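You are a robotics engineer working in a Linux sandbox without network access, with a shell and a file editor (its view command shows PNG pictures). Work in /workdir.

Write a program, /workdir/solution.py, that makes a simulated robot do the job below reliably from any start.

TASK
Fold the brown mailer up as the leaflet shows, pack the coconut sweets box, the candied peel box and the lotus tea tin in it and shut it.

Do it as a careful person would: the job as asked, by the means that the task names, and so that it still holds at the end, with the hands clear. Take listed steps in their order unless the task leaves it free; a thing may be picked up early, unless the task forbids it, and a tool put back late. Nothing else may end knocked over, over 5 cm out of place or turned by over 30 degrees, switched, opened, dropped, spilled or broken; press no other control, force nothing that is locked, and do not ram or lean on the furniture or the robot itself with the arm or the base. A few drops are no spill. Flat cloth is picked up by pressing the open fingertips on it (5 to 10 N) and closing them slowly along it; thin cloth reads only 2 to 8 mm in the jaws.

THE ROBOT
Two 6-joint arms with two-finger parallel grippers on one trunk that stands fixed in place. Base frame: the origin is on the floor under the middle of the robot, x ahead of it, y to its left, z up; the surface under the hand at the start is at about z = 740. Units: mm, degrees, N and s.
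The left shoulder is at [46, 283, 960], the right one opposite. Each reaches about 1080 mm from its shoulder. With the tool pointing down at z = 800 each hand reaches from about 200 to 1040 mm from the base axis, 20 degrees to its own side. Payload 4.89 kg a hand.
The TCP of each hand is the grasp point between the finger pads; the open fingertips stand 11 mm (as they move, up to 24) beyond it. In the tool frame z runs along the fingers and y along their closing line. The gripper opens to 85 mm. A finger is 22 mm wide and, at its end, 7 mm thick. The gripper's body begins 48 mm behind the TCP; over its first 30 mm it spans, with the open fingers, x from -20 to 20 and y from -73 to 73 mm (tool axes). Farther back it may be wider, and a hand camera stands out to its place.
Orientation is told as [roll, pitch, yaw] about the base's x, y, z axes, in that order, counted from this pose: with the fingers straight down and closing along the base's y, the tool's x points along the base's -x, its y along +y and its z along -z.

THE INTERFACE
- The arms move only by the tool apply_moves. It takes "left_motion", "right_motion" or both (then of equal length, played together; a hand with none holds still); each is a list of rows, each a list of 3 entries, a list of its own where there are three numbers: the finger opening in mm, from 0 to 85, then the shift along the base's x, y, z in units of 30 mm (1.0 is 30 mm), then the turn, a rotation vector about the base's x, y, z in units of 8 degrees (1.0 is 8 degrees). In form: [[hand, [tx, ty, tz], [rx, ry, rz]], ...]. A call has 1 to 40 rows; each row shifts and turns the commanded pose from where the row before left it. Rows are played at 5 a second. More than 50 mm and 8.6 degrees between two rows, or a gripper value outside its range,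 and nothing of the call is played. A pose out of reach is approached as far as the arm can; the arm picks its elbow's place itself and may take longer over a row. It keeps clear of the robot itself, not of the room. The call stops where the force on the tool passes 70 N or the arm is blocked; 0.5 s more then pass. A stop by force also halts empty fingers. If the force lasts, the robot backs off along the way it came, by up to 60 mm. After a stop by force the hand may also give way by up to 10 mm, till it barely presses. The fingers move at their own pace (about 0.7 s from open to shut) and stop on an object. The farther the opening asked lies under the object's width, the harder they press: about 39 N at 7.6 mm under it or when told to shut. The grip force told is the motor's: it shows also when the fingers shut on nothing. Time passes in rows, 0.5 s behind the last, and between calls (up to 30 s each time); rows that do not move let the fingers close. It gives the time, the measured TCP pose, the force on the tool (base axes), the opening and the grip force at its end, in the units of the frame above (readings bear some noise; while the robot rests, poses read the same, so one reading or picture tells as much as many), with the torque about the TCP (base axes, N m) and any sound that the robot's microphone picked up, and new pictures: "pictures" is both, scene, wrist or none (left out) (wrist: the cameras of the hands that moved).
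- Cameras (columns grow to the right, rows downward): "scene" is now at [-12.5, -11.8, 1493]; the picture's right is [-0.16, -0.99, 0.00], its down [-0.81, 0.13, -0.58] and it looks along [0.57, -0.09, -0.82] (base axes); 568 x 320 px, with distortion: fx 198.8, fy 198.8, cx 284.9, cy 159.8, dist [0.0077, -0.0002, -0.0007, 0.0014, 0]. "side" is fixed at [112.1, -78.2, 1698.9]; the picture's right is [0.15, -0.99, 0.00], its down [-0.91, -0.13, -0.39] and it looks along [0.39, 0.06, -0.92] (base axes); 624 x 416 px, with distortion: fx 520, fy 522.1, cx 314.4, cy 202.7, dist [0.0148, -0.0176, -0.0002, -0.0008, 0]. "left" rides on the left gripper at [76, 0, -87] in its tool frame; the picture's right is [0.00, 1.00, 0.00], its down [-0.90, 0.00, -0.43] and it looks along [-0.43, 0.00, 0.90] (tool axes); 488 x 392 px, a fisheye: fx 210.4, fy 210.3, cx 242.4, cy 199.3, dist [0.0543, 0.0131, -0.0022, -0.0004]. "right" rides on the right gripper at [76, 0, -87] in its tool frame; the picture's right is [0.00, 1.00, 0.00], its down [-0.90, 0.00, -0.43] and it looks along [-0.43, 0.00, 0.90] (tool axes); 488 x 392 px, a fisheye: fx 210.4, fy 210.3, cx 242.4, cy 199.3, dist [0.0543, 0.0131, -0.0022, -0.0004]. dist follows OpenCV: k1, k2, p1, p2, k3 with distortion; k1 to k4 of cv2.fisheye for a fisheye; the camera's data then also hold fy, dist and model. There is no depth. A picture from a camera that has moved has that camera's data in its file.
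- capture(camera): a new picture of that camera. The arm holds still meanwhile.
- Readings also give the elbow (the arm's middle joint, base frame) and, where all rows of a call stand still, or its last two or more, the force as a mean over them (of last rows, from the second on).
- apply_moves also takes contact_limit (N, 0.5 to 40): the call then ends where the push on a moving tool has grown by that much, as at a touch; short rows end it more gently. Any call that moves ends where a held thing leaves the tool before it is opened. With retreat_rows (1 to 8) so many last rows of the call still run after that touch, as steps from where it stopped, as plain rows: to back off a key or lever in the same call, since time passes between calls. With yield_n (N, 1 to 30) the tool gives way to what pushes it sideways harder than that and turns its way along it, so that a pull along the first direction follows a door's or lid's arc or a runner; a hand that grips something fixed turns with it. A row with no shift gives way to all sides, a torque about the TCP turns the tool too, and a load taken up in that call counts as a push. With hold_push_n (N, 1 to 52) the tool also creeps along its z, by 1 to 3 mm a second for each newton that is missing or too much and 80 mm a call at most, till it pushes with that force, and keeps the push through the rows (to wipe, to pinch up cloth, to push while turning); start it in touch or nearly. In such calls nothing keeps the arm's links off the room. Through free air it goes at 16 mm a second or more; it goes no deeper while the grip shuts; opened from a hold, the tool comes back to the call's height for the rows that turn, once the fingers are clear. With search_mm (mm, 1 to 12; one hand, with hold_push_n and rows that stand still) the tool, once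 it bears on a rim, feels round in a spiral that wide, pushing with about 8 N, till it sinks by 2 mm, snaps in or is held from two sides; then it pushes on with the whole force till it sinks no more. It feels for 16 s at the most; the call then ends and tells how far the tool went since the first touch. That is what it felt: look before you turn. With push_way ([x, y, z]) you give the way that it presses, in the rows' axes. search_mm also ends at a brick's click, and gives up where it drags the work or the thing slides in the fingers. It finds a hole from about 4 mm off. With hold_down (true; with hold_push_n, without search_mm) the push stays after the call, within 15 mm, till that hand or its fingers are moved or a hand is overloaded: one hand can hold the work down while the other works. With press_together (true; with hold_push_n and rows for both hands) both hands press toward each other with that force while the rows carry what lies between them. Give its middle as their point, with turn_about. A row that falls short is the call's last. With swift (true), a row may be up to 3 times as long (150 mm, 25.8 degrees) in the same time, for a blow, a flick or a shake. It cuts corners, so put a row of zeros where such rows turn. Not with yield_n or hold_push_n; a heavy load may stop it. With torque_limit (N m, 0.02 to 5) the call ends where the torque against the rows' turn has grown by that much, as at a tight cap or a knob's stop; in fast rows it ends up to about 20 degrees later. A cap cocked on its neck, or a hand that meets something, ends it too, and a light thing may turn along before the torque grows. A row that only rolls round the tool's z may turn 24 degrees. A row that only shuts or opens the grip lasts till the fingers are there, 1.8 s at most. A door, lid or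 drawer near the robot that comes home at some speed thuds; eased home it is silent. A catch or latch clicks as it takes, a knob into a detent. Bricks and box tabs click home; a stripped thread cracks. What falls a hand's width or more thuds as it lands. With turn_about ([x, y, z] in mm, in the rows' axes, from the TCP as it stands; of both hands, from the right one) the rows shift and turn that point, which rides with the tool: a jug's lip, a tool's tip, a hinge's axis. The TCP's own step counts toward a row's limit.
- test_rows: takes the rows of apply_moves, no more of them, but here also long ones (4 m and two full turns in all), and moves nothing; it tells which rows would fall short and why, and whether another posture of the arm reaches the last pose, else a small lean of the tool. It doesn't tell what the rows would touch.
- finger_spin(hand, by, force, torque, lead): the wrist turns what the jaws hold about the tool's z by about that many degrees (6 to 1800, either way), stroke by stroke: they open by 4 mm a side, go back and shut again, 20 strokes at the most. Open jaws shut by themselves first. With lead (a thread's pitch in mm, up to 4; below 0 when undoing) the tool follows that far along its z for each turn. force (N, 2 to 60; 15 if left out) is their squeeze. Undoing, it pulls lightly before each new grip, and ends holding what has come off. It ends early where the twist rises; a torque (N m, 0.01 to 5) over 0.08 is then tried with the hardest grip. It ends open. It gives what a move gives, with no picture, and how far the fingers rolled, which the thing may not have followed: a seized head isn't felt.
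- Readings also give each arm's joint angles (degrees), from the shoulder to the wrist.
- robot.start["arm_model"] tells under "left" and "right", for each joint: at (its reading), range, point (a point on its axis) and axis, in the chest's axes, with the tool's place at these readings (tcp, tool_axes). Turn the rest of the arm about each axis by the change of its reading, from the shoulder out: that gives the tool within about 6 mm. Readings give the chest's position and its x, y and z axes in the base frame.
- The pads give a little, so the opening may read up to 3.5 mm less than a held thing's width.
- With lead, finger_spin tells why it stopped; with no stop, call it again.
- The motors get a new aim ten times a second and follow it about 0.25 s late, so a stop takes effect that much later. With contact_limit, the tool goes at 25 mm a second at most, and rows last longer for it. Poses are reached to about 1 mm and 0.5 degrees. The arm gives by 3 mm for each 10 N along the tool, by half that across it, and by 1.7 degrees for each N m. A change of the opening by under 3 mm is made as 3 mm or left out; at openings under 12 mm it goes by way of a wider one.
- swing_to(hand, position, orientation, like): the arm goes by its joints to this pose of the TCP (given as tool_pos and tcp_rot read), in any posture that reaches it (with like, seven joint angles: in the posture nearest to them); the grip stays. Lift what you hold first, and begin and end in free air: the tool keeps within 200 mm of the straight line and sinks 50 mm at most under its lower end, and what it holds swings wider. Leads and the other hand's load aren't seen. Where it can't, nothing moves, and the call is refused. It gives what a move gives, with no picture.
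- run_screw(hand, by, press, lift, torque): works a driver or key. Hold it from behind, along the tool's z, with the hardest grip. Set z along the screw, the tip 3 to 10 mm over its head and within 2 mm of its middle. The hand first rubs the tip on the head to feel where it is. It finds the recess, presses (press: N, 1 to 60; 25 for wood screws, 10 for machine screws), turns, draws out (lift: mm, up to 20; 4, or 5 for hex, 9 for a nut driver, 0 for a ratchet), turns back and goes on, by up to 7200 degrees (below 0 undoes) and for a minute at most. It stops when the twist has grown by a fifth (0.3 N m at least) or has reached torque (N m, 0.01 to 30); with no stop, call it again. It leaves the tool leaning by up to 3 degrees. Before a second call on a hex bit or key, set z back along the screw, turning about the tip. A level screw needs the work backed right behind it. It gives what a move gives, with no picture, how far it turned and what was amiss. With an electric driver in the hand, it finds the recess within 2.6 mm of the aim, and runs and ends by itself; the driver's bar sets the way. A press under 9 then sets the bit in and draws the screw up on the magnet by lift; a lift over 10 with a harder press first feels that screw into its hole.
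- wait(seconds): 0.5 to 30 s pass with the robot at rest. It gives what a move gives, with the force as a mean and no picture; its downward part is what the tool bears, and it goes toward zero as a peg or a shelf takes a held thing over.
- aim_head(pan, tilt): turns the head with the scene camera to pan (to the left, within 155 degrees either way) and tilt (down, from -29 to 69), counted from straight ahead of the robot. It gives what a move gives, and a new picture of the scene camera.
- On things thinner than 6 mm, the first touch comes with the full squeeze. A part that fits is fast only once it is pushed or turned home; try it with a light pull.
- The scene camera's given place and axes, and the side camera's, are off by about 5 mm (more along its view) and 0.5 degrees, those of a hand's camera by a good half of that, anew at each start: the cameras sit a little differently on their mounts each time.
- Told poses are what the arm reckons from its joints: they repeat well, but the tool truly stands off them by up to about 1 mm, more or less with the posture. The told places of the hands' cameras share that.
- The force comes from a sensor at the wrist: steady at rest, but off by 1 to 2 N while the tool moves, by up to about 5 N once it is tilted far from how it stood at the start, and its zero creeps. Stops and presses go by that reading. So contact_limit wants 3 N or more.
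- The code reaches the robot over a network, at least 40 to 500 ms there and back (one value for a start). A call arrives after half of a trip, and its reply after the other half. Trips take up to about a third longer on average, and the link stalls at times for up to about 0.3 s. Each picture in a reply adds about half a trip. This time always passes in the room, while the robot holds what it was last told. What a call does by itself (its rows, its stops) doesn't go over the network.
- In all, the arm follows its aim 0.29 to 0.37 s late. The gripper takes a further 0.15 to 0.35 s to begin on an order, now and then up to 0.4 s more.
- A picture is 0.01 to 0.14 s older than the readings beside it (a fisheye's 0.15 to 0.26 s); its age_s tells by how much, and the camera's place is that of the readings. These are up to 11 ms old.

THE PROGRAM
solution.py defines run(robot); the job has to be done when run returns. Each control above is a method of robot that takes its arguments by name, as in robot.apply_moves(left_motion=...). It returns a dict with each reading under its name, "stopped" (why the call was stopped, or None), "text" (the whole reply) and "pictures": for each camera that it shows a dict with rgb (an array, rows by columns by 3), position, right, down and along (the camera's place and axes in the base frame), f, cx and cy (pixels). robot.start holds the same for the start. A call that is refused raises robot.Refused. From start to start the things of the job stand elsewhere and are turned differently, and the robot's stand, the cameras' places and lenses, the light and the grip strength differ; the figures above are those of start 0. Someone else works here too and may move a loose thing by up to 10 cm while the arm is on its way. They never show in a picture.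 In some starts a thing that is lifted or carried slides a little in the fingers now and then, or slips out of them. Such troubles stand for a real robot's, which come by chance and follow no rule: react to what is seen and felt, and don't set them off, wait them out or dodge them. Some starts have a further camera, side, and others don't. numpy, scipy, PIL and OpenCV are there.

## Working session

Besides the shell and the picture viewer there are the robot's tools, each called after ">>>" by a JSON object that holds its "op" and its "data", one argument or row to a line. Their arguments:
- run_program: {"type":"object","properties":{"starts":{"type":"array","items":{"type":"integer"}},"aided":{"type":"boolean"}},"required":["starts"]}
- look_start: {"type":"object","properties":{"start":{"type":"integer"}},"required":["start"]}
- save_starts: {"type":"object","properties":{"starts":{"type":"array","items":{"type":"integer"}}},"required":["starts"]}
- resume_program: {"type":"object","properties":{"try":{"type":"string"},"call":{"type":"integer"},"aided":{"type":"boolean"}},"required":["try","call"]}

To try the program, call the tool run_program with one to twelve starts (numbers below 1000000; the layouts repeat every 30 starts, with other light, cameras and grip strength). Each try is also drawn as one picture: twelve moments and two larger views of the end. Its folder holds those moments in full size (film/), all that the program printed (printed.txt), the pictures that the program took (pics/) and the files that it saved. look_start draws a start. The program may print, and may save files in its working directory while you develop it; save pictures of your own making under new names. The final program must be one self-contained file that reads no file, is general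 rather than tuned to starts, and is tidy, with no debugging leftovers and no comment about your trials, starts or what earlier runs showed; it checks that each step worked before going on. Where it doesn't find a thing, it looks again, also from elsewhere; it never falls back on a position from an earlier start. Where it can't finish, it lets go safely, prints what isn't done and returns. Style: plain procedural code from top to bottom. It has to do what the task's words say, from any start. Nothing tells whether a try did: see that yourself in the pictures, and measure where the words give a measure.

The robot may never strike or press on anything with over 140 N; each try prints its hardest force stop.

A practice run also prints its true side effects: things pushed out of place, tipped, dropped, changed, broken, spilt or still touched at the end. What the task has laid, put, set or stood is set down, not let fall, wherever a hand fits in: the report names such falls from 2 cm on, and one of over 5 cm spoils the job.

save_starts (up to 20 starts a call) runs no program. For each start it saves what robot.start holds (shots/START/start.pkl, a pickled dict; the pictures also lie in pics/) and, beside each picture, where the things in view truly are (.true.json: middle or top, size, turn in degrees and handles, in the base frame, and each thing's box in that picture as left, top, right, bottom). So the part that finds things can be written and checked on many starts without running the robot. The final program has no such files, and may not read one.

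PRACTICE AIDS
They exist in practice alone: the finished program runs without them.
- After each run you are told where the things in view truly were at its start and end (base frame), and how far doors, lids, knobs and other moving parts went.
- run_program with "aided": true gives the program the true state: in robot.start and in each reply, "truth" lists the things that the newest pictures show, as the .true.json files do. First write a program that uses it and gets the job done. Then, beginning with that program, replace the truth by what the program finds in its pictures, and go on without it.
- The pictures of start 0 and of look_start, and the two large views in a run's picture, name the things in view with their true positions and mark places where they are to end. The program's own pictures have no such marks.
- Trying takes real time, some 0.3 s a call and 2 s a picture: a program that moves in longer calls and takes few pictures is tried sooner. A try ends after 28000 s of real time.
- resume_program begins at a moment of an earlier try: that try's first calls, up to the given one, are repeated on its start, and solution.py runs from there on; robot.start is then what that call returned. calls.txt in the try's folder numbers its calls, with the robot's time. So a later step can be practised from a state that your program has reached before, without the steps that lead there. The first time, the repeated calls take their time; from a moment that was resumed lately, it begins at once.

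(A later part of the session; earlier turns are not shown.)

```bash
cd /workdir; cat dev/t9.py; cat dev/model.py; cat dev/off.py; ls runs | tail -8
```

```text
import sys,numpy as np,io,contextlib
sys.path.insert(0,'/workdir/dev'); import model as M
side=-1
def pts(pose): return np.vstack([X for k,X in M.world(pose).items() if k!='wrist'])[::2]
def evalp(pose,a,arm=True):
    X=pts(pose); out={}
    for bw,w in ((78,5),(88,5),(88,-5)):
        T=M.pose_panels({'FW':90,'BW':bw,'RBE':a,'RLW':w})
        for n in('RLW','L','BW','RFE','FW'): out[n]=min(out.get(n,99),M.pdist(X,n,T).min())
    out['z']=X[:,2].min()-2.8
    if arm:
        d=[]
        for e,yc in ((300,100),(400,100)):
            with contextlib.redirect_stdout(io.StringIO()): q=M.arms('',(e+125,yc+70),right=pose)['right']
            C=M.capsules('right',q); d.append(min(M.segdist(*C[m][:2],np.array([e+x,yc-378,740.]),np.array([e+x,yc-378,850.]))-30-C[m][2] for m in('fore','w1','w2') for x in(91,196,301)))
        out['H']=min(d)
    return out
def place(a,r,back,left,yaw,z=16):
    R=M.ori(back,left*side,yaw); T=M.pose_panels({'FW':90,'BW':82,'RBE':a})
    c,s=np.cos(np.radians(a)),np.sin(np.radians(a)); n=np.array([c,s*side,0]); p0=np.array([51-r*s,(89.5+r*c)*side,z])
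    for off in np.arange(40,0,-1.):
        pose=M.at(p0+n*off,R,0)
        if M.pdist(pts(pose),'RBE',T).min()<0.3: break
    return pose,p0+n*off
def show(label,rows):
    print(label); prev=None
    for a,r,back,left,yaw in rows:
        pose,p=place(a,r,back,left,yaw); o=evalp(pose,a)
        print('  ',(a,int(round(p[0])),int(round(-p[1])),back,left,yaw),' '.join(f'{k}={v:.0f}' for k,v in o.items() if v<25))
if __name__=='__main__':
    show('A',[(0,32,0,36,90),(25,34,0,36,90),(50,36,-4,35,90),(70,38,-12,32,90),(90,38,-20,29,90),(110,37,-22,27,90),(130,35,-20,25,90),(142,35,-20,24,90)])
    show('B',[(0,32,0,36,60),(25,34,0,36,60),(50,36,-4,35,60),(70,38,-12,32,50),(90,38,-20,29,45),(110,37,-20,27,35),(130,35,-15,25,25),(142,35,-15,24,20)])
    show('C',[(0,32,0,36,120),(25,34,0,36,120),(50,36,-4,35,120),(70,38,-12,32,120),(90,38,-20,29,120),(110,37,-20,27,120),(130,35,-15,25,120),(142,35,-15,24,120)])
import numpy as np, pickle, cv2
from scipy.spatial.transform import Rotation as Rot
from scipy.spatial import ConvexHull, cKDTree
R0=np.diag([-1.,1,-1])
def rot(ax,a): return Rot.from_euler(ax,a,degrees=True).as_matrix()
AM=pickle.load(open('/workdir/shots/0/start.pkl','rb'))['arm_model']
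J=[0,1,3,4,5,6]
def fk(h,q):
    m=AM[h]; R=np.eye(3); t=np.zeros(3); P=[];A=[]
    for j in J:
        p=np.array(m['point'][j]); a=np.array(m['axis'][j]); a=a/np.linalg.norm(a)
        P.append(R@p+t+[0,0,960]); A.append(R@a)
        Q=Rot.from_rotvec(a*np.radians(q[j]-m['at'][j])).as_matrix()
        t=R@(p-Q@p)+t; R=R@Q
    return R@np.array(m['tcp'])+t+[0,0,960], R@np.array(m['tool_axes']).T, np.array(P), np.array(A)
def ik(h,p,R,q):
    q=np.array(q,float)
    for i in range(60):
        x,Q,P,A=fk(h,q)
        e=np.r_[(p-x)/300,Rot.from_matrix(R@Q.T).as_rotvec()]
        if np.linalg.norm(e)<2e-4: break
        Jm=np.vstack([np.cross(A,x-P).T/300,A.T])
        d=np.linalg.solve(Jm.T@Jm+1e-4*np.eye(6),Jm.T@e); d*=min(1,0.2/np.abs(d).max())
        q[J]+=np.degrees(d)
    return q,np.linalg.norm(e)
def capsules(h,q):
    x,R,P,A=fk(h,q); s=1 if h=='left' else -1
    n=-A[1]*s   # towards the inside
    return {'base':(P[0]-[0,0,160],P[0]+[0,0,20],62),'upper':(P[1],P[2]+n*131,58),'elbow':(P[2],P[2]+n*131,60),'fore':(P[2],P[3],44),
      'w1':(P[3]-n*15,P[4],44),'w2':(P[4]-(P[5]+R[:,2]*-100-P[4])*0.15,P[5]-R[:,2]*100,44),'w3':(x-R[:,2]*255,x-R[:,2]*135,41)}
def segdist(a,b,c,d):
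    t=np.linspace(0,1,25)[:,None]; X=a+(b-a)*t
    return ptseg(X,c,d).min()
def ptseg(X,c,d):
    e=d-c; s=np.clip((X-c)@e/(e@e+1e-9),0,1); return np.linalg.norm(X-c-s[:,None]*e,axis=1)
def tipoff(g): return 11+np.sqrt(57.5**2-(37-(85.4-g)/2)**2)-44
def surf(V,d=3.0):
    V=np.array(V,float); H=ConvexHull(V); out=[]
    for s in H.simplices:
        a,b,c=V[s]; n=int(max(np.linalg.norm(b-a),np.linalg.norm(c-a),np.linalg.norm(c-b))/d)+1
        i,j=np.meshgrid(np.arange(n+1),np.arange(n+1)); k=i+j<=n
        out.append(a+np.outer(i[k]/n,b-a)+np.outer(j[k]/n,c-a))
    X=np.vstack(out); _,k=np.unique(np.round(X/(d*.7)),axis=0,return_index=True)
    return np.vstack([X[k],V])
_C={}
def hand(g):
    g=round(g)
    if g in _C: return _C[g]
    t=tipoff(g); y=g/2; out={}
    def bx(X,Y,Z): return [(x,y,z) for x in X for y in Y for z in Z]
    def link(a,b,w,r=6): return [(x,p[0]+r*np.cos(k),p[1]+r*np.sin(k)) for x in(-w,w) for p in(a,b) for k in np.arange(6)*np.pi/3]
    a=0.8*(85.4-g)/85.4; de=(30.6+31.5*np.cos(a)+3.8*np.sin(a),-83.5+31.5*np.sin(a)-3.8*np.cos(a)); de=(de[0]+4,de[1]-4)
    parts={'pad':bx((-11,11),(y,y+7.5),(t-37.5,t)),
      'fol':bx((-7,7),(y+7,y+13),(t-7,))+bx((-14,14),(y+2,y+31),(t-46,t-57)),
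      'link':link((y+25.4,t-51),de,16),'spring':link((13.2,-77.5),(y+7.4,t-46.5),19,5)}
    for k,V in parts.items():
        X=surf(V,2.0 if k=='pad' else 3); out[k+'+']=X; out[k+'-']=X*[1,-1,1]
    cyl=[(38*np.cos(k),38*np.sin(k),z) for z in(-95,-160) for k in np.arange(12)*np.pi/6]
    out['body']=surf(bx((-15,15),(-18,18),(-50,))+bx((-20,20),(-43,43),(-85,))+cyl,5)
    out['cam']=surf([(x,y,z) for y in(-19,19) for x,z in((62,-94),(81,-85),(100,-113),(80,-122))]+bx((38,),(-5,5),(-120,-130)),5)
    out['box']=surf(bx((-32,-56),(-22,22),(-85,-120)),5)
    out['wrist']=surf([(41*np.cos(k),41*np.sin(k),z) for z in(-160,-290) for k in np.arange(12)*np.pi/6],8)
    _C[g]=out; return out
# panels: name: (parent, hinge point, axis, outline in flat coordinates)
def panels():
    P={'B':(None,None,None,[(-49,-93),(49,-93),(49,93),(-49,93)]),
     'FW':('B',(-49,0),(0,1,0),[(-49,-89.5),(-49,89.5),(-102.3,89.5),(-102.3,-89.5)]),
     'BW':('B',(49,0),(0,-1,0),[(49,-89.5),(101,-89.5),(101,89.5),(49,89.5)]),
     'L':('BW',(101,0),(0,-1,0),[(101,-82),(196.5,-82),(196.5,82),(101,82)]),
     'TF':('L',(196.5,0),(0,-1,0),[(196.5,-77),(226,-77),(239,-71),(244,-57),(244,57),(239,71),(226,77),(196.5,77)])}
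    for n,s in(('L',1),('R',-1)):
        m=lambda pts:[(u,v*s) for u,v in pts]; ax=(s,0,0)
        P[n+'FE']=('FW',(0,89.5*s),ax,m([(-52,89.5),(-52,134.5),(-85,134.5),(-99.5,110),(-100.5,89.5)]))
        P[n+'BE']=('BW',(0,89.5*s),ax,m([(52,89.5),(52,134.5),(84,134.5),(99,110),(100,89.5)]))
        P[n+'LW']=('L',(0,82*s),ax,m([(104,82),(109,99),(122,112),(145,126),(176,126),(190,82)]))
        P[n+'OW']=('B',(0,93*s),ax,m([(-50.5,93),(50.5,93),(50.5,146.5),(-50.5,146.5)]))
        P[n+'WT']=(n+'OW',(0,146.5*s),ax,m([(-47,146.5),(47,146.5),(47,153.5),(-47,153.5)]))
        P[n+'IW']=(n+'WT',(0,153.5*s),ax,m([(-46.5,153.5),(46.5,153.5),(44.5,205),(-44.5,205)]))
    return P
PAN=panels()
def pose_panels(ang):
    T={}
    for n,(par,hp,ax,o) in PAN.items():
        if par is None: T[n]=(np.eye(3),np.zeros(3)); continue
        R,t=T[par]; p=np.array([hp[0],hp[1],1.4]); Q=Rot.from_rotvec(np.array(ax,float)*np.radians(ang.get(n,0))).as_matrix()
        T[n]=(R@Q,R@(p-Q@p)+t)
    return T
def pdist(X,n,T):
    R,t=T[n]; Y=(X-t)@R; o=np.array(PAN[n][3],float)
    d=np.full(len(X),1e9); cr=[]
    for a,b in zip(o,np.roll(o,-1,0)):
        d=np.minimum(d,ptseg(Y[:,:2],a,b)); cr.append((b[0]-a[0])*(Y[:,1]-a[1])-(b[1]-a[1])*(Y[:,0]-a[0]))
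    cr=np.array(cr); d[(cr>=0).all(0)|(cr<=0).all(0)]=0
    return np.hypot(d,Y[:,2]-1.4)-1.4
def world(pose): p,R,g=pose[:3]; return {k:X@R.T+p for k,X in hand(g).items()}
def check(tag,ang,lim=6,**poses):
    T=pose_panels(ang); out=[]; Wd={h:world(p) for h,p in poses.items()}
    for h,parts in Wd.items():
        for k,X in parts.items():
            if not k.startswith('pad') and X[:,2].min()<(28 if k in('cam','box','body','wrist') else 3): out.append(f"{h[0]}.{k}/table={X[:,2].min():.0f}")
            for n in PAN:
                d=pdist(X,n,T).min()
                if d<lim and not (k[:3]=='fol' and d>2 and pdist(parts['pad'+k[3]],n,T).min()<1.5): out.append(f"{h[0]}.{k}/{n}={d:.0f}")
    if len(Wd)==2:
        a=np.vstack(list(Wd['left'].values())); b=np.vstack(list(Wd['right'].values()))
        d=cKDTree(a).query(b)[0].min()
        if d<40: out.append(f"hands={d:.0f}")
    print(tag,' '.join(out))
def draw(ang,poses,scale=1.0,views=((0,0),(90,0),(0,90))):
    T=pose_panels(ang); ims=[]
    for az,el in views:
        V=rot('y',-el)@rot('z',-az); im=np.full((int(400*scale),int(560*scale),3),255,np.uint8)
        f=lambda X:np.c_[280-(X@V.T)[:,1],(330 if el<60 else 260)-(X@V.T)[:,2]]*scale
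        for h,c in(('left',(200,120,60)),('right',(60,160,60))):
            if h in poses:
                for X in world(poses[h]).values():
                    cv2.polylines(im,[cv2.convexHull(f(X).astype(np.int32))],True,c,1,cv2.LINE_AA)
        for n in PAN:
            R,t=T[n]; X=np.c_[np.array(PAN[n][3],float),np.full(len(PAN[n][3]),1.4)]@R.T+t
            cv2.polylines(im,[f(X).astype(np.int32)],True,(0,0,220),1,cv2.LINE_AA)
        ims.append(im)
    return np.hstack(ims)
def ori(lu=0,lv=0,yaw=0): return rot('y',lu)@rot('x',-lv)@rot('z',yaw)@R0
def at(p,R,g=0,loc=(0,0,0)): return (np.array(p,float)-R@(np.array(loc,float)+[0,0,tipoff(g)]),R,g)
def arms(tag,o,q0=None,**poses):
    """poses in a frame at o=(x,y) on the table, not turned"""
    C={};Q={};out=[]
    for h,(p,R,g) in poses.items():
        q=np.array(AM[h]['at']) if q0 is None else q0[h]
        x,Rr,_,_=fk(h,q); P=p+[o[0],o[1],740]; rv=Rot.from_matrix(R@Rr.T).as_rotvec()
        for s in np.linspace(0,1,7)[1:]:
            q,e=ik(h,x+(P-x)*s,Rot.from_rotvec(rv*s).as_matrix()@Rr,q)
        Q[h]=q; C[h]=capsules(h,q); out.append(f"{h[0]}{np.round(q[J]).astype(int).tolist()}"+(' FAIL' if e>1e-3 else ''))
        for k in('fore','w1','w2'):
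            z=min(C[h][k][0][2],C[h][k][1][2])-C[h][k][2]-740
            if z<160: out.append(f"{k}z={z:.0f}")
        X=np.vstack(list(world((P,R,g)).values()))
        for k in('base','upper','fore'):
            d=ptseg(X,*C[h][k][:2]).min()-C[h][k][2]
            if d<25: out.append(f"hand/{k}={d:.0f}")
        for k in('w1','w2'):
            for m in('base','upper'):
                d=segdist(*C[h][k][:2],*C[h][m][:2])-C[h][k][2]-C[h][m][2]
                if d<25: out.append(f"{k}/{m}={d:.0f}")
        near=X[X[:,0]<175]
        if len(near) and near[:,2].min()<815: out.append(f"stand={near[:,2].min()-797:.0f}")
    if len(C)==2:
        d=min((segdist(a[0],a[1],b[0],b[1])-a[2]-b[2],k,m) for k,a in C['left'].items() for m,b in C['right'].items())
        out.append(f"arms={d[0]:.0f}({d[1]},{d[2]})")
    print(tag,' '.join(out)); return Q
"""offline access to the program's functions"""
import sys,glob,json,cv2,numpy as np,time
sys.path.insert(0,'/workdir/dev'); import cam; from lay import things
G={}
for f in ('p1_motion','p2_vision'): exec(compile(open(f'/workdir/src/{f}.py').read(),f,'exec'),G)
globals().update(G)
class Files:
    def capture(s,camera): return {'pictures':{camera:cam.load(s.path)}}
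S.robot=Files(); S.mount={1:np.zeros(6),-1:np.zeros(6)}; S.folds={}; S.table=Frame(370,0,0)
def pic(path):
    S.robot.path=path; p=take_picture(1 if path.endswith('left') else -1); p.rgb=cam.load(path)['rgb']; return p
def overlay(p,frame,folds,mount=None,k=2):
    im=cv2.resize(p.rgb[:,:,::-1],None,fx=k,fy=k,interpolation=cv2.INTER_CUBIC).copy()
    faces=mailer_faces(frame,folds); mount=S.mount[p.side] if mount is None else mount
    for f in faces[1::2]: cv2.polylines(im,[np.round((project(p,f,mount)+.5)*k*16-8).astype(np.int32)],True,(255,80,0),1,cv2.LINE_AA,4)
    idx,n,px,tot=outline_errors(p,faces,mount,3)
    for q in px: cv2.circle(im,tuple(np.round((q+.5)*k-.5).astype(int).tolist()),1,(0,0,255),-1)
    return im
042_start0
043_start0
044_start0
045_start0
046_start0
047_start0
048_start1
049_start1
```

```bash
cd /workdir && cat dev/dry2.py; grep -n "" runs/049_start1/full.txt | sed -n '100,215p' | cut -c1-210
```

```text
"""dry run of src/* with stubbed vision. usage: dry2.py edge yc [v]"""
import sys,numpy as np
sys.path.insert(0,'/workdir/dev'); import model as M; from dry import Fake
G={}
for f in ('p1_motion','p2_vision','p3_steps','p4_goods','p5_run'): exec(compile(open(f'/workdir/src/{f}.py').read(),f,'exec'),G)
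S=G['S']; Frame=G['Frame']
edge,yc=float(sys.argv[1]),float(sys.argv[2]); verbose=len(sys.argv)>3
import inspect as I
def where(): return '>'.join(f'{f.function}:{f.lineno}' for f in I.stack()[::-1] if f.filename[:2] in('p3','p4','p5') or f.function=='survey')[-70:]
KEY={'front':'FW','back':'BW','lid':'L','tuck':'TF','front ear':'FE','back ear':'BE','wing':'LW','outer':'OW','top':'WT','inner':'IW'}
low=[]
class F2(Fake):
    def apply_moves(s,**k):
        import io,contextlib
        rows={h:k[h+'_motion'] for h in s.p if k.get(h+'_motion')}
        p={h:s.p[h].copy() for h in rows}; R={h:s.R[h].copy() for h in rows}; out={}
        ang={(KEY[n] if isinstance(n,str) else 'RL'[n[1]>0]+KEY[n[0]]):a for n,a in S.folds.items()}; T=M.pose_panels(ang)
        for h in rows:
            for i,(g,t,r) in enumerate(rows[h]):
                p[h]=p[h]+30*np.array(t); R[h]=M.Rot.from_rotvec(8*np.array(r),degrees=True).as_matrix()@R[h]
                parts=M.world((p[h],R[h],g)); X=np.vstack(list(parts.values()))[::4]
                Y=G['to_frame'](X,S.table)
                if 'p4' not in [f.filename[:2] for f in I.stack(0)] and not S.packed: low.append(Y[Y[:,2]<32][::5,:2])
                if verbose and (np.linalg.norm(t)*30>21 or np.linalg.norm(r)*8>7):
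                    Y=G['to_frame'](X,S.frame)
                    if np.abs(Y).max(1).min()<260:
                        for n in M.PAN:
                            d=M.pdist(Y,n,T).min()
                            if d<5 and d<out.get(h[0]+'/'+n,(9,))[0]: out[h[0]+'/'+n]=(d,i+1)
        b=io.StringIO()
        with contextlib.redirect_stdout(b): r=Fake.apply_moves(s,**k)
        msg=b.getvalue().split('):')[-1].strip()+' '+' '.join(f'{k}={d:.0f}@{i}' for k,(d,i) in out.items())
        if msg.strip(): print(where(),f'[{len(next(iter(rows.values())))}]',msg)
        for h in s.p: r[h+'_contact_force']=[0,0,0]
        return r
r=F2(0); G['begin'](r)
tab=Frame(edge,yc,0)
for i,X in enumerate((91,196,301)): r.obst[f'H{i}']=(np.array([edge+X,yc-378,740.]),np.array([edge+X,yc-378,850.]),30)
for i,Y in enumerate(range(-200,201,50)): r.obst[f'leaf{i}']=(np.array([edge+385,yc+Y,740.]),np.array([edge+585,yc+Y,1005.]),3)
r.obst['glass']=(np.array([edge+95,yc+495,740.]),np.array([edge+95,yc+495,820.]),28); r.obst['pot']=(np.array([edge-10,yc+480,740.]),np.array([edge-10,yc+480,810.]),35)
def fm(sides): pass
G['find_mailer']=fm; G['require']=lambda *a:None; G['look']=lambda *a:[]; G['holding']=lambda g:True
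G['press']=lambda t,f:G['move'](t)
G['find_good']=lambda name,*a,**k:S.goods[name]
_sg=G['set_gap']
def sg(side,gap):
    _sg(side,gap); f=I.stack(0)[1]
    return f.frame.f_locals['grasp'].width if f.function=='pick_up' else 3
G['set_gap']=sg
def survey():
    S.table=tab; S.frame=Frame(edge+125,yc,0)
    for u, v, z, yaw in ((150, 150, 270, 0), (60, 120, 240, -90), (60, 150, 240, 0)):
        G['move']({s: G['tip']((u, v * s, z), G['axes'](yaw=yaw * s), 85) for s in (1,-1)})
    S.frame=Frame(edge+125,yc,15); S.housings=[np.array([edge+X,yc-378,874]) for X in (91,196,301)]
    S.goods={G['TIN']:Frame(edge+130,yc-273,0),G['COCONUT']:Frame(edge+139,yc+266,29),G['CANDIED']:Frame(edge+208,yc-287,49)}
G['STAGES'][0]=survey
for st in G['STAGES']: st()
print('t',r.t,'calls',r.n,{k[:4]:np.round(G['to_frame']((v.x,v.y,0),tab)[:2]).tolist() for k,v in S.goods.items()})
L=np.vstack(low)
print('low sweep',' '.join(f"{x}:{L[(L[:,0]>=x)&(L[:,0]<x+25),1].min():.0f}..{L[(L[:,0]>=x)&(L[:,0]<x+25),1].max():.0f}" for x in range(0,400,25) if ((L[:,0]>=x)&(L[:,0]<x+25)).any()))
100:127 t195 fold_back_wall:592<fold_long_walls:1041 {l: [1,0,-1],r: [0,0,0]} g60.5,0.0 BW=84 LBE=-6 LLW=-12 box[-6,5],2 
101:128 t198 inspect:503<fold_long_walls:1042 {l: [-1,0,-1],r: [1,0,0]} g60.5,60.5 LBE=-6 LLW=-12 RBE=-6 box[-6,5],2 
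102:129 t199 find_mailer:477<find_mailer:1175 {l: [-1,0,-1],r: [0,0,0]} g60.5,60.5 LBE=-6 LLW=-12 RBE=-6 box[-6,5],2 
103:132 t205 fold_front_wall:609<fold_long_walls:1043 {l: [0,1,-1],r: [-1,-1,0]} g0.0,50.4 BW=84 RBE=-6 box[0,1],0 
104:133 t208 fold_front_wall:612<fold_long_walls:1043 {l: [0,0,1],r: [-5,-2,22]} g0.0,52.1 BW=84 RBE=-6 box[0,1],0 
105:134 t212 fold_front_wall:613<fold_long_walls:1043 {l: [-6,2,0],r: [1,-2,23]} g0.0,52.9 BW=83 FW=52 RBE=-6 box[5,2],-3 
106:135 t215 fold_front_wall:614<fold_long_walls:1043 {l: [-5,0,7],r: [2,-2,23]} g0.0,52.9 BW=83 FW=136 RBE=-6 box[5,2],-3 
107:136 t223 fold_front_wall:615<fold_long_walls:1043 {l: [-3,0,7],r: [2,-2,23]} g0.0,52.9 BW=83 FW=137 LFE=-5 RBE=-6 RFE=-5 box[5,2],-3 
108:137 t226 fold_front_wall:616<fold_long_walls:1043 {l: [0,0,0],r: [2,-2,23]} g0.0,52.9 BW=83 FW=81 RBE=-6 box[5,2],-3 
109:138 t227 fold_front_wall:617<fold_long_walls:1043 {l: [0,0,0],r: [0,0,0]} g0.0,47.9 BW=83 FW=81 RBE=-6 box[4,2],-3 STOP stopped in row 4 (right hand): the held thing left the tool; the commanded 
110:139 t228 fold_front_wall:617<fold_long_walls:1043 {l: [0,0,0],r: [-1,-1,0]} g0.0,50.1 BW=83 FW=81 RBE=-6 box[4,2],-3 
111:140 t231 fold_front_wall:618<fold_long_walls:1043 {l: [0,0,0],r: [0,1,-1]} g0.0,50.1 LBE=-6 LLW=-12 RBE=-6 box[4,2],-3 
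112:141 t234 inspect:503<fold_long_walls:1044 {l: [-1,0,0],r: [-1,0,0]} g60.5,59.9 LBE=-6 LLW=-12 RBE=-6 box[4,2],-3 
113:142 t235 find_mailer:477<find_mailer:1175 {l: [-1,0,-1],r: [-1,0,0]} g60.5,59.9 LBE=-6 LLW=-12 RBE=-6 box[4,2],-3 
114:145 t240 hold_front_wall:533<fold_all_ears:1048 {l: [1,0,0],r: [0,0,0]} g34.4,59.9 BW=83 FW=81 LBE=-6 LLW=-12 box[0,0],-0 
115:146 t241 hold_front_wall:534<fold_all_ears:1048 {l: [1,0,0],r: [-1,0,0]} g2.8,59.9 BW=82 FW=90 LBE=-6 LLW=-12 box[0,0],-0 
116:147 t243 carry_mailer:548<fold_all_ears:1049 {l: [1,-1,0],r: [-1,0,0]} g2.8,59.9 BW=82 FW=89 LBE=-6 LLW=-12 box[0,1],0 
117:148 t244 carry_mailer:549<fold_all_ears:1049 {l: [1,0,0],r: [-1,0,0]} g2.8,59.9 BW=82 FW=89 LBE=-6 LLW=-12 box[0,1],0 
118:149 t246 inspect:503<fold_all_ears:1050 {l: [1,-1,0],r: [-1,-1,0]} g2.8,59.9 BW=81 FW=89 LBE=-6 LLW=-12 box[0,1],0 
119:150 t247 find_mailer:477<find_mailer:1175 {l: [1,0,0],r: [-1,-1,0]} g2.8,59.9 BW=81 FW=89 LBE=-6 LLW=-12 box[0,1],0 
120:152 t251 fold_ears:633<fold_all_ears:1051 {l: [1,0,0],r: [-1,-2,0]} g2.8,0.0 BW=81 FW=89 LBE=-6 RBE=-6 box[0,0],0 
121:153 t257 fold_ears:634<fold_all_ears:1051 {l: [-5,15,0],r: [5,-16,1]} g5.9,0.0 BW=93 FW=94 LBE=-6 RBE=96 RLW=32 box[3,19],8 
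122:154 t260 fold_ears:635<fold_all_ears:1051 {l: [1,4,-1],r: [-1,-4,1]} g3.6,0.0 BW=78 FW=90 RBE=120 RLW=62 box[2,11],2 
123:155 t264 fold_ears:636<fold_all_ears:1051 {l: [1,0,0],r: [0,-1,-1]} g2.8,0.0 BW=79 FW=90 RBE=64 RLW=30 box[0,8],0 
124:156 t268 fold_ears:639<fold_all_ears:1051 {l: [1,-1,0],r: [0,-1,0]} g2.8,0.0 BW=79 FW=90 LBE=-6 RBE=64 box[0,8],0 
125:157 t273 fold_ears:640<fold_all_ears:1051 {l: [0,1,0],r: [0,-2,-1]} g2.8,0.0 BW=79 FW=90 RBE=64 RFE=135 RLW=30 box[0,8],0 
126:158 t276 fold_ears:641<fold_all_ears:1051 {l: [0,1,0],r: [0,-2,-1]} g2.8,0.0 BW=79 FW=90 RBE=64 RFE=135 RLW=30 box[0,8],0 
127:159 t280 fold_ears:642<fold_all_ears:1051 {l: [1,0,0],r: [0,-1,-1]} g2.8,0.0 BW=79 FW=90 RBE=64 RFE=77 RLW=30 box[0,8],0 
128:160 t282 inspect:503<fold_all_ears:1052 {l: [1,0,0],r: [0,0,0]} g2.8,59.9 BW=79 FW=90 LBE=-6 LLW=-12 RFE=77 RLW=30 box[0,8],0 
129:161 t283 find_mailer:477<find_mailer:1175 {l: [1,0,0],r: [0,0,0]} g2.8,59.9 BW=79 FW=90 LBE=-6 LLW=-12 RFE=77 RLW=30 box[0,8],0 
130:163 t286 release_front_wall:540<fold_all_ears:1053 {l: [1,0,-1],r: [0,0,0]} g33.9,59.9 BW=79 FW=81 LBE=-6 LLW=-12 RLW=30 box[-1,1],-0 
131:164 t289 fold_all_ears:1054 {l: [0,0,-1],r: [-1,0,0]} g59.9,59.9 LBE=-6 LLW=-12 RBE=64 RFE=77 RLW=30 box[-1,1],-0 
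132:165 t292 hold_front_wall:533<fold_all_ears:1055 {l: [0,0,-1],r: [0,-1,-1]} g59.9,33.9 BW=79 FW=81 LLW=-12 RBE=64 RFE=77 RLW=30 box[-1,1],-0 
133:166 t294 hold_front_wall:534<fold_all_ears:1055 {l: [0,0,-1],r: [0,0,0]} g59.9,2.8 BW=79 FW=90 LLW=-12 RBE=64 RFE=77 RLW=30 box[1,1],-0 
134:167 t296 carry_mailer:548<fold_all_ears:1056 {l: [0,0,-1],r: [0,0,1]} g59.9,2.8 BW=79 FW=89 RBE=64 RFE=77 RLW=30 box[1,1],0 
135:168 t297 carry_mailer:549<fold_all_ears:1056 {l: [0,0,-1],r: [0,0,0]} g59.9,2.8 BW=79 FW=90 RBE=64 RFE=77 RLW=30 box[1,1],0 
136:169 t298 inspect:503<fold_all_ears:1057 {l: [0,1,0],r: [0,0,0]} g59.9,2.8 BW=78 FW=90 LLW=-12 RBE=64 RFE=77 RLW=30 box[1,1],0 
137:170 t299 find_mailer:477<find_mailer:1175 {l: [0,1,0],r: [0,0,0]} g59.9,2.8 BW=78 FW=90 LLW=-12 RBE=64 RFE=77 RLW=30 box[1,1],0 
138:172 t304 fold_ears:633<fold_all_ears:1058 {l: [2,0,0],r: [0,0,0]} g0.0,2.8 BW=78 FW=90 LBE=-6 LLW=-12 RBE=64 RFE=77 box[0,0],0 
139:173 t310 fold_ears:634<fold_all_ears:1058 {l: [0,1,0],r: [0,-2,0]} g0.0,3.1 BW=83 FW=90 LBE=140 LLW=-12 RBE=64 RFE=77 box[0,-1],0 
140:174 t313 fold_ears:635<fold_all_ears:1058 {l: [0,1,0],r: [0,-1,0]} g0.0,3.1 BW=82 FW=89 LBE=139 LLW=-12 RBE=64 RFE=77 box[0,-1],0 
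141:175 t317 fold_ears:636<fold_all_ears:1058 {l: [2,-1,0],r: [0,-1,0]} g0.0,2.8 FW=90 LBE=79 LLW=-12 RBE=64 RFE=77 box[0,0],0 
142:176 t320 fold_ears:639<fold_all_ears:1058 {l: [1,0,0],r: [0,0,0]} g0.0,2.8 BW=80 FW=90 LBE=79 RBE=64 RFE=77 box[0,0],0 
143:177 t326 fold_ears:640<fold_all_ears:1058 {l: [2,1,-1],r: [-1,-2,0]} g0.0,2.8 BW=79 FW=90 LBE=79 LFE=144 LLW=-12 RBE=64 RFE=77 box[0,0],0 
144:178 t329 fold_ears:641<fold_all_ears:1058 {l: [1,1,-1],r: [-1,-1,0]} g0.0,2.8 BW=79 FW=90 LBE=79 LFE=144 LLW=-12 RBE=64 RFE=77 box[0,0],0 
145:179 t333 fold_ears:642<fold_all_ears:1058 {l: [1,0,0],r: [-1,-1,0]} g0.0,2.8 FW=90 LBE=79 LFE=82 LLW=-12 RBE=64 RFE=77 box[0,0],0 
146:180 t335 inspect:503<fold_all_ears:1059 {l: [0,1,0],r: [-1,-1,0]} g59.9,2.8 BW=79 FW=90 LFE=82 LLW=-12 RBE=64 RFE=77 RLW=30 box[0,0],0 
147:181 t336 find_mailer:477<find_mailer:1175 {l: [0,1,-1],r: [0,-1,-1]} g59.9,2.8 BW=79 FW=90 LFE=82 LLW=-12 RBE=64 RFE=77 RLW=30 box[0,0],0 
148:183 t338 raise_side_wall:691<fold_left_wall:1063 {l: [1,0,0],r: [-1,-1,0]} g30.0,2.8 BW=79 FW=90 RBE=63 RFE=77 RLW=30 ROW=9 box[0,-1],-0 
149:184 t339 raise_side_wall:692<fold_left_wall:1063 {l: [2,-1,0],r: [-1,-1,0]} g30.0,2.8 BW=79 FW=90 LBE=79 LFE=82 RBE=63 RFE=77 ROW=9 box[0,-1],-0 
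150:185 t341 raise_side_wall:693<fold_left_wall:1063 {l: [2,1,-1],r: [-1,-2,0]} g30.0,2.8 FW=90 LBE=79 LFE=82 LIW=9 LLW=-12 LOW=20 LWT=10 RBE=63 RFE=77 box[0,1],-0 
151:186 t344 raise_side_wall:695<fold_left_wall:1063 {l: [1,1,-1],r: [0,-2,0]} g30.0,2.8 FW=90 LBE=88 LFE=89 LIW=7 LLW=-12 LOW=85 LWT=8 RBE=63 RFE=77 box[0,0],-0 
152:187 t348 raise_side_wall:696<fold_left_wall:1063 {l: [0,2,3],r: [0,-2,-1]} g30.5,2.8 BW=79 FW=90 LBE=90 LFE=90 LIW=38 LOW=90 LWT=63 RBE=63 RFE=77 box[0,1],-0 
153:188 t351 raise_side_wall:697<fold_left_wall:1063 {l: [0,1,2],r: [0,-2,-1]} g30.0,2.8 BW=80 FW=90 LBE=90 LFE=90 LIW=38 LOW=90 LWT=63 RBE=63 RFE=77 box[0,1],-0 
154:189 t354 raise_side_wall:698<fold_left_wall:1063 {l: [2,0,-1],r: [0,-1,0]} g30.0,2.8 BW=79 FW=90 LIW=19 LLW=-12 LOW=50 LWT=34 RBE=63 RFE=77 RLW=30 box[0,1],-0 
155:190 t359 square_back_wall:654<fold_left_wall:1064 {l: [2,0,-1],r: [0,-1,0]} g0.0,2.8 BW=79 FW=90 LLW=-12 RBE=63 RFE=77 RLW=30 box[0,1],-0 
156:191 t360 square_back_wall:655<fold_left_wall:1064 {l: [2,1,-1],r: [-1,-1,-1]} g0.0,2.8 BW=91 FW=90 LLW=-12 RBE=63 RFE=77 RLW=30 box[0,1],-0 
157:192 t366 square_back_wall:656<fold_left_wall:1064 {l: [2,1,-1],r: [-1,-1,0]} g0.0,2.8 BW=91 FW=90 LLW=-12 RBE=63 RFE=77 RLW=30 box[0,1],-0 
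158:193 t368 square_back_wall:657<fold_left_wall:1064 {l: [2,0,-1],r: [0,-1,0]} g0.0,2.8 BW=84 FW=90 LLW=-12 RBE=63 RFE=77 RLW=30 box[0,1],-0 
159:194 t371 square_back_wall:658<fold_left_wall:1064 {l: [1,0,0],r: [0,0,0]} g0.0,2.8 BW=83 FW=90 LFE=85 LLW=-12 RBE=63 RFE=77 RLW=30 box[0,1],-0 
160:195 t373 lock_side_wall:704<fold_left_wall:1065 {l: [3,-1,0],r: [-1,-1,0]} g58.0,2.8 FW=90 LBE=79 LFE=85 LIW=19 LLW=-12 LOW=48 LWT=34 RBE=63 RFE=77 box[0,1],-0 
161:196 t376 lock_side_wall:705<fold_left_wall:1065 {l: [2,0,0],r: [-1,-1,0]} g58.0,2.8 FW=90 LBE=87 LFE=89 LIW=21 LLW=-12 LOW=82 LWT=42 RBE=63 RFE=77 box[0,1],-0 
162:197 t378 lock_side_wall:710<fold_left_wall:1065 {l: [2,0,0],r: [-1,-1,0]} g58.5,2.8 BW=80 FW=90 LBE=88 LFE=89 LIW=26 LLW=-12 LOW=83 LWT=50 RBE=63 RFE=77 box[0,1],-0 
163:198 t379 lock_side_wall:710<fold_left_wall:1065 {l: [2,0,1],r: [0,-1,-1]} g58.5,2.8 BW=80 FW=90 LBE=88 LFE=89 LIW=32 LLW=-12 LOW=83 LWT=61 RBE=63 RFE=77 box[0,1],-0 
164:199 t381 lock_side_wall:710<fold_left_wall:1065 {l: [1,0,1],r: [-1,-1,-1]} g53.5,2.8 BW=80 FW=90 LBE=89 LFE=89 LIW=33 LLW=-12 LOW=87 LWT=69 RBE=63 RFE=77 box[0,1],-0 
165:200 t383 lock_side_wall:710<fold_left_wall:1065 {l: [1,1,2],r: [-1,-1,-1]} g44.5,2.8 BW=80 FW=90 LBE=89 LFE=89 LIW=36 LLW=-12 LOW=88 LWT=80 RBE=63 RFE=77 box[0,1],-0 
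166:201 t384 lock_side_wall:710<fold_left_wall:1065 {l: [0,1,3],r: [-1,-2,-1]} g40.0,2.8 BW=81 FW=90 LBE=90 LFE=89 LIW=48 LLW=-12 LOW=89 LWT=83 RBE=63 RFE=77 box[0,0],-0 
167:202 t385 lock_side_wall:710<fold_left_wall:1065 {l: [0,1,2],r: [0,-2,-1]} g33.6,2.8 BW=81 FW=90 LBE=92 LFE=89 LIW=62 LLW=-12 LOW=89 LWT=84 RBE=63 RFE=77 box[0,0],-0 STOP stopped in row 3 (left hand): the he
168:203 t386 lock_side_wall:710<fold_left_wall:1065 {l: [1,1,2],r: [-1,-1,-1]} g33.6,2.8 BW=82 FW=90 LBE=92 LFE=89 LIW=63 LLW=-12 LOW=89 LWT=84 RBE=63 RFE=77 box[0,0],-0 
169:204 t388 lock_side_wall:712<fold_left_wall:1065 {l: [0,1,2],r: [-1,-2,0]} g24.4,2.8 BW=82 FW=90 LBE=91 LFE=89 LIW=75 LLW=-12 LOW=89 LWT=85 RBE=63 RFE=77 box[0,0],-0 
170:205 t390 lock_side_wall:712<fold_left_wall:1065 {l: [0,1,-1],r: [0,-2,0]} g16.8,2.8 BW=82 FW=90 LBE=89 LFE=89 LIW=105 LLW=-12 LOW=90 LWT=74 RBE=63 RFE=77 box[0,0],-0 STOP stopped in row 4 (left hand): the h
171:206 t391 lock_side_wall:712<fold_left_wall:1065 {l: [0,0,-1],r: [0,-1,0]} g16.8,2.8 BW=82 FW=90 LBE=89 LFE=89 LIW=105 LLW=-12 LOW=90 LWT=74 RBE=63 RFE=77 box[0,0],-0 
172:207 t393 lock_side_wall:712<fold_left_wall:1065 {l: [0,1,0],r: [-1,-2,-1]} g10.9,3.1 BW=82 FW=90 LBE=89 LFE=89 LIW=105 LLW=-12 LOW=90 LWT=74 RBE=63 RFE=77 box[0,0],-0 
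173:208 t395 lock_side_wall:712<fold_left_wall:1065 {l: [0,2,0],r: [-1,-3,0]} g9.2,3.1 BW=82 FW=90 LBE=90 LFE=90 LIW=106 LLW=-12 LOW=90 LWT=75 RBE=63 RFE=77 box[0,0],-0 
174:209 t398 lock_side_wall:713<fold_left_wall:1065 {l: [0,0,-1],r: [-1,-1,0]} g30.5,2.8 FW=90 LBE=89 LFE=89 LIW=104 LLW=-12 LOW=90 LWT=75 RBE=63 RFE=77 box[0,1],-0 
175:210 t400 inspect:503<fold_left_wall:1066 {l: [0,0,0],r: [-1,-1,0]} g60.5,2.8 BW=82 FW=90 LFE=89 LIW=104 RBE=63 RFE=77 RLW=30 box[0,1],-0 
176:211 t401 find_mailer:477<find_mailer:1175 {l: [0,0,0],r: [-1,-1,0]} g60.5,2.8 BW=82 FW=90 LFE=89 LIW=104 RBE=63 RFE=77 RLW=30 box[0,1],-0 
177:213 t403 carry_mailer:548<fold_right_wall:1070 {l: [0,0,0],r: [-1,-1,-1]} g60.5,2.8 BW=82 FW=90 LLW=-12 RBE=63 RFE=77 RLW=30 box[-1,0],0 
178:214 t404 carry_mailer:549<fold_right_wall:1070 {l: [0,0,0],r: [-1,-1,-1]} g60.5,2.8 BW=82 FW=90 LLW=-12 RBE=63 RFE=77 RLW=30 box[-1,0],0 
179:215 t406 release_front_wall:540<fold_right_wall:1071 {l: [0,0,0],r: [0,-1,-1]} g60.5,33.9 BW=82 FW=90 LLW=-12 RBE=63 RFE=77 RLW=30 box[-1,0],0 
180:216 t410 inspect:503<fold_right_wall:1072 {l: [1,0,0],r: [-1,0,0]} g60.5,59.9 LBE=89 LFE=89 LIW=104 LLW=-12 LOW=90 LWT=75 RBE=63 RFE=77 RLW=30 box[-1,0],0 
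181:217 t411 find_mailer:477<find_mailer:1175 {l: [0,0,0],r: [-1,0,0]} g60.5,59.9 LBE=89 LFE=89 LIW=104 LLW=-12 LOW=90 LWT=75 RBE=63 RFE=77 RLW=30 box[-1,0],0 
182:220 t415 hold_front_wall:533<fold_right_wall:1073 {l: [1,0,-1],r: [0,0,0]} g34.4,59.9 BW=82 FW=90 LBE=89 LFE=89 LIW=104 LLW=-12 LOW=90 LWT=75 RFE=77 RLW=30 box[-1,0],-0 
183:221 t416 hold_front_wall:534<fold_right_wall:1073 {l: [1,0,0],r: [-1,0,0]} g2.8,59.9 BW=82 FW=90 LBE=89 LFE=89 LIW=104 LLW=-12 LOW=90 LWT=75 RFE=77 RLW=30 box[0,0],-0 
184:222 t418 inspect:503<fold_right_wall:1074 {l: [1,0,0],r: [-1,0,-1]} g2.8,59.9 BW=82 FW=90 LBE=89 LFE=89 LIW=104 LLW=-12 LOW=90 LWT=75 RFE=77 RLW=30 box[0,0],-0 
185:223 t419 find_mailer:477<find_mailer:1175 {l: [1,0,0],r: [-1,0,0]} g2.8,59.9 BW=82 FW=90 LBE=89 LFE=89 LIW=104 LLW=-12 LOW=90 LWT=75 RFE=77 RLW=30 box[0,0],-0 
186:225 t421 raise_side_wall:691<fold_right_wall:1075 {l: [2,0,0],r: [-1,-1,-1]} g2.8,30.0 BW=82 FW=90 LBE=89 LFE=89 LIW=104 LLW=-12 LOW=90 LWT=75 box[-1,1],-0 
187:226 t422 raise_side_wall:692<fold_right_wall:1075 {l: [2,-1,-1],r: [-1,-1,-1]} g2.8,30.0 BW=82 FW=90 LBE=89 LFE=89 LIW=104 LOW=90 LWT=75 RBE=63 box[-1,1],-0 
188:227 t424 raise_side_wall:693<fold_right_wall:1075 {l: [0,2,1],r: [0,-3,-1]} g3.1,30.5 FW=90 LBE=89 LFE=89 LIW=104 LOW=90 LWT=75 RBE=63 RIW=10 RLW=30 ROW=18 RWT=12 box[-1,0],-0 
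189:228 t427 raise_side_wall:695<fold_right_wall:1075 {l: [2,0,3],r: [-1,0,-1]} g2.8,30.0 BW=81 FW=90 LBE=90 LFE=89 LIW=104 LOW=90 LWT=75 RBE=64 RFE=77 RLW=30 box[0,-1],-0 
190:229 t431 raise_side_wall:696<fold_right_wall:1075 {l: [1,0,3],r: [0,0,0]} g2.8,30.0 BW=81 FW=90 LBE=90 LFE=89 LIW=104 LOW=90 LWT=75 RBE=64 RFE=77 RLW=30 box[0,-1],-0 
191:230 t434 raise_side_wall:697<fold_right_wall:1075 {l: [1,0,3],r: [0,0,0]} g2.8,30.0 BW=81 FW=90 LBE=90 LFE=89 LIW=104 LOW=90 LWT=75 RBE=64 RFE=77 RLW=30 box[0,-1],-0 
192:231 t437 raise_side_wall:698<fold_right_wall:1075 {l: [2,0,3],r: [-1,0,-1]} g2.8,30.0 BW=81 FW=90 LBE=90 LFE=89 LIW=104 LOW=90 LWT=75 RBE=64 RLW=30 RWT=30 box[0,-1],-0 
193:232 t439 lock_side_wall:704<fold_right_wall:1076 {l: [2,0,2],r: [0,-2,0]} g2.8,58.0 FW=90 LBE=90 LFE=89 LIW=104 LOW=90 LWT=75 RBE=64 RFE=77 RWT=22 box[0,-1],-0 
194:233 t442 lock_side_wall:705<fold_right_wall:1076 {l: [2,0,-2],r: [-1,-2,1]} g3.1,58.8 FW=90 LBE=90 LFE=89 LIW=104 LOW=90 LWT=75 RBE=64 RFE=77 RIW=11 RLW=30 box[-1,0],1 
195:234 t443 lock_side_wall:710<fold_right_wall:1076 {l: [2,0,-2],r: [-2,-2,2]} g3.1,59.9 FW=90 LFE=89 LIW=104 LOW=90 LWT=75 RBE=75 RFE=77 RIW=11 RLW=30 RWT=126 box[0,0],1 
196:235 t445 lock_side_wall:710<fold_right_wall:1076 {l: [2,0,-2],r: [0,-2,2]} g3.1,61.6 FW=90 LFE=89 LIW=104 LOW=90 LWT=75 RBE=78 RFE=77 RIW=10 RLW=30 RWT=128 box[0,0],1 
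197:236 t447 lock_side_wall:710<fold_right_wall:1076 {l: [2,0,-2],r: [-1,-1,3]} g3.1,56.0 FW=90 LFE=89 LIW=104 LOW=90 LWT=75 RBE=81 RFE=80 RIW=9 RLW=30 ROW=8 RWT=129 box[0,1],1 
198:237 t449 lock_side_wall:710<fold_right_wall:1076 {l: [2,1,-2],r: [-2,-1,3]} g3.1,50.7 FW=90 LFE=89 LIW=104 LOW=90 LWT=75 RBE=87 RFE=86 RIW=9 RLW=30 ROW=13 RWT=129 box[0,1],1 
199:238 t450 lock_side_wall:710<fold_right_wall:1076 {l: [2,2,-3],r: [-1,-5,8]} g3.1,46.8 FW=90 LFE=89 LIW=104 LOW=90 LWT=75 RBE=91 RFE=92 RIW=9 RLW=30 ROW=17 RWT=130 box[0,1],1 
200:239 t452 lock_side_wall:710<fold_right_wall:1076 {l: [2,0,-1],r: [-1,1,2]} g3.1,39.5 FW=90 LFE=89 LIW=104 LOW=90 LWT=75 RBE=89 RFE=92 RIW=7 RLW=30 ROW=10 RWT=137 box[0,1],1 
201:240 t453 lock_side_wall:712<fold_right_wall:1076 {l: [1,-1,-1],r: [0,0,0]} g2.8,24.1 FW=90 LFE=89 LIW=104 LOW=90 LWT=75 RBE=64 RFE=72 RIW=4 RLW=28 RWT=119 box[-1,0],-0 
202:241 t455 lock_side_wall:712<fold_right_wall:1076 {l: [1,-1,-1],r: [-1,0,1]} g2.8,16.8 FW=90 LFE=89 LIW=104 LOW=90 LWT=75 RBE=64 RFE=72 RLW=25 RWT=113 box[-1,0],-0 
203:242 t457 lock_side_wall:712<fold_right_wall:1076 {l: [2,-1,0],r: [-1,1,1]} g2.8,10.9 FW=90 LFE=89 LIW=104 LOW=90 LWT=75 RBE=64 RFE=72 RLW=24 RWT=106 box[-1,0],-0 
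204:243 t459 lock_side_wall:712<fold_right_wall:1076 {l: [1,-1,0],r: [-1,0,0]} g2.8,3.9 FW=90 LFE=89 LIW=104 LOW=90 LWT=75 RBE=64 RFE=72 RLW=24 ROW=5 RWT=78 box[-1,0],-0 
205:244 t462 lock_side_wall:713<fold_right_wall:1076 {l: [1,-1,0],r: [0,1,-1]} g2.8,30.0 FW=90 LBE=90 LFE=89 LIW=104 LOW=90 LWT=75 RBE=58 RFE=66 RLW=23 ROW=6 box[-1,0],-0 
206:245 t464 inspect:503<fold_right_wall:1077 {l: [1,0,-1],r: [-1,0,0]} g2.8,59.9 BW=81 FW=90 LBE=90 LFE=89 LIW=104 LLW=-12 LOW=90 LWT=75 RFE=66 RLW=23 box[-1,0],-0 
207:246 t465 find_mailer:477<find_mailer:1175 {l: [1,-1,0],r: [0,0,-1]} g2.8,59.9 BW=81 FW=90 LBE=90 LFE=89 LIW=104 LLW=-12 LOW=90 LWT=75 RFE=66 RLW=23 box[-1,0],-0 
208:248 t467 carry_mailer:548<fold_right_wall:1078 {l: [2,0,-1],r: [-1,0,0]} g2.8,59.9 BW=81 FW=90 LBE=90 LFE=89 LIW=104 LLW=-12 LOW=90 LWT=75 RLW=23 box[-3,-4],2 
209:249 t468 carry_mailer:549<fold_right_wall:1078 {l: [1,0,-1],r: [-1,0,0]} g2.8,59.9 BW=81 FW=90 LBE=90 LFE=89 LIW=104 LLW=-12 LOW=90 LWT=75 RLW=23 box[-3,-4],2 
210:250 t470 release_front_wall:540<fold_right_wall:1079 {l: [1,0,-1],r: [0,0,0]} g33.9,59.9 BW=81 FW=90 LBE=90 LFE=89 LIW=104 LLW=-12 LOW=90 LWT=75 RLW=23 box[-3,-4],2 
211:251 t474 inspect:503<fold_right_wall:1080 {l: [0,0,-1],r: [0,0,-1]} g59.9,59.9 LBE=90 LIW=104 LLW=-12 LOW=90 LWT=75 RBE=58 RFE=66 RLW=23 box[-3,-4],2 
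212:252 t475 find_mailer:477<find_mailer:1175 {l: [0,0,0],r: [0,0,-1]} g59.9,59.9 LBE=90 LIW=104 LLW=-12 LOW=90 LWT=75 RBE=58 RFE=66 RLW=23 box[-3,-4],2 
213:255 t476 pick_up:889<pack:1006 {l: [0,0,-1],r: [0,1,0]} g59.9,59.9 LBE=90 LIW=104 LLW=-12 LOW=90 LWT=75 RBE=58 RFE=66 RLW=23 box[0,-1],0 
214:256 t478 pick_up:890<pack:1006 {l: [0,0,-1],r: [0,-1,-1]} g59.9,64.1 LBE=90 LIW=104 LLW=-12 LOW=90 LWT=75 RLW=23 box[0,-1],0 
215:257 t479 pick_up:891<pack:1006 {l: [0,0,-1],r: [-1,0,0]} g59.9,64.1 LBE=90 LIW=104 LLW=-12 LOW=90 LWT=75 RLW=23 box[0,-1],0 
```

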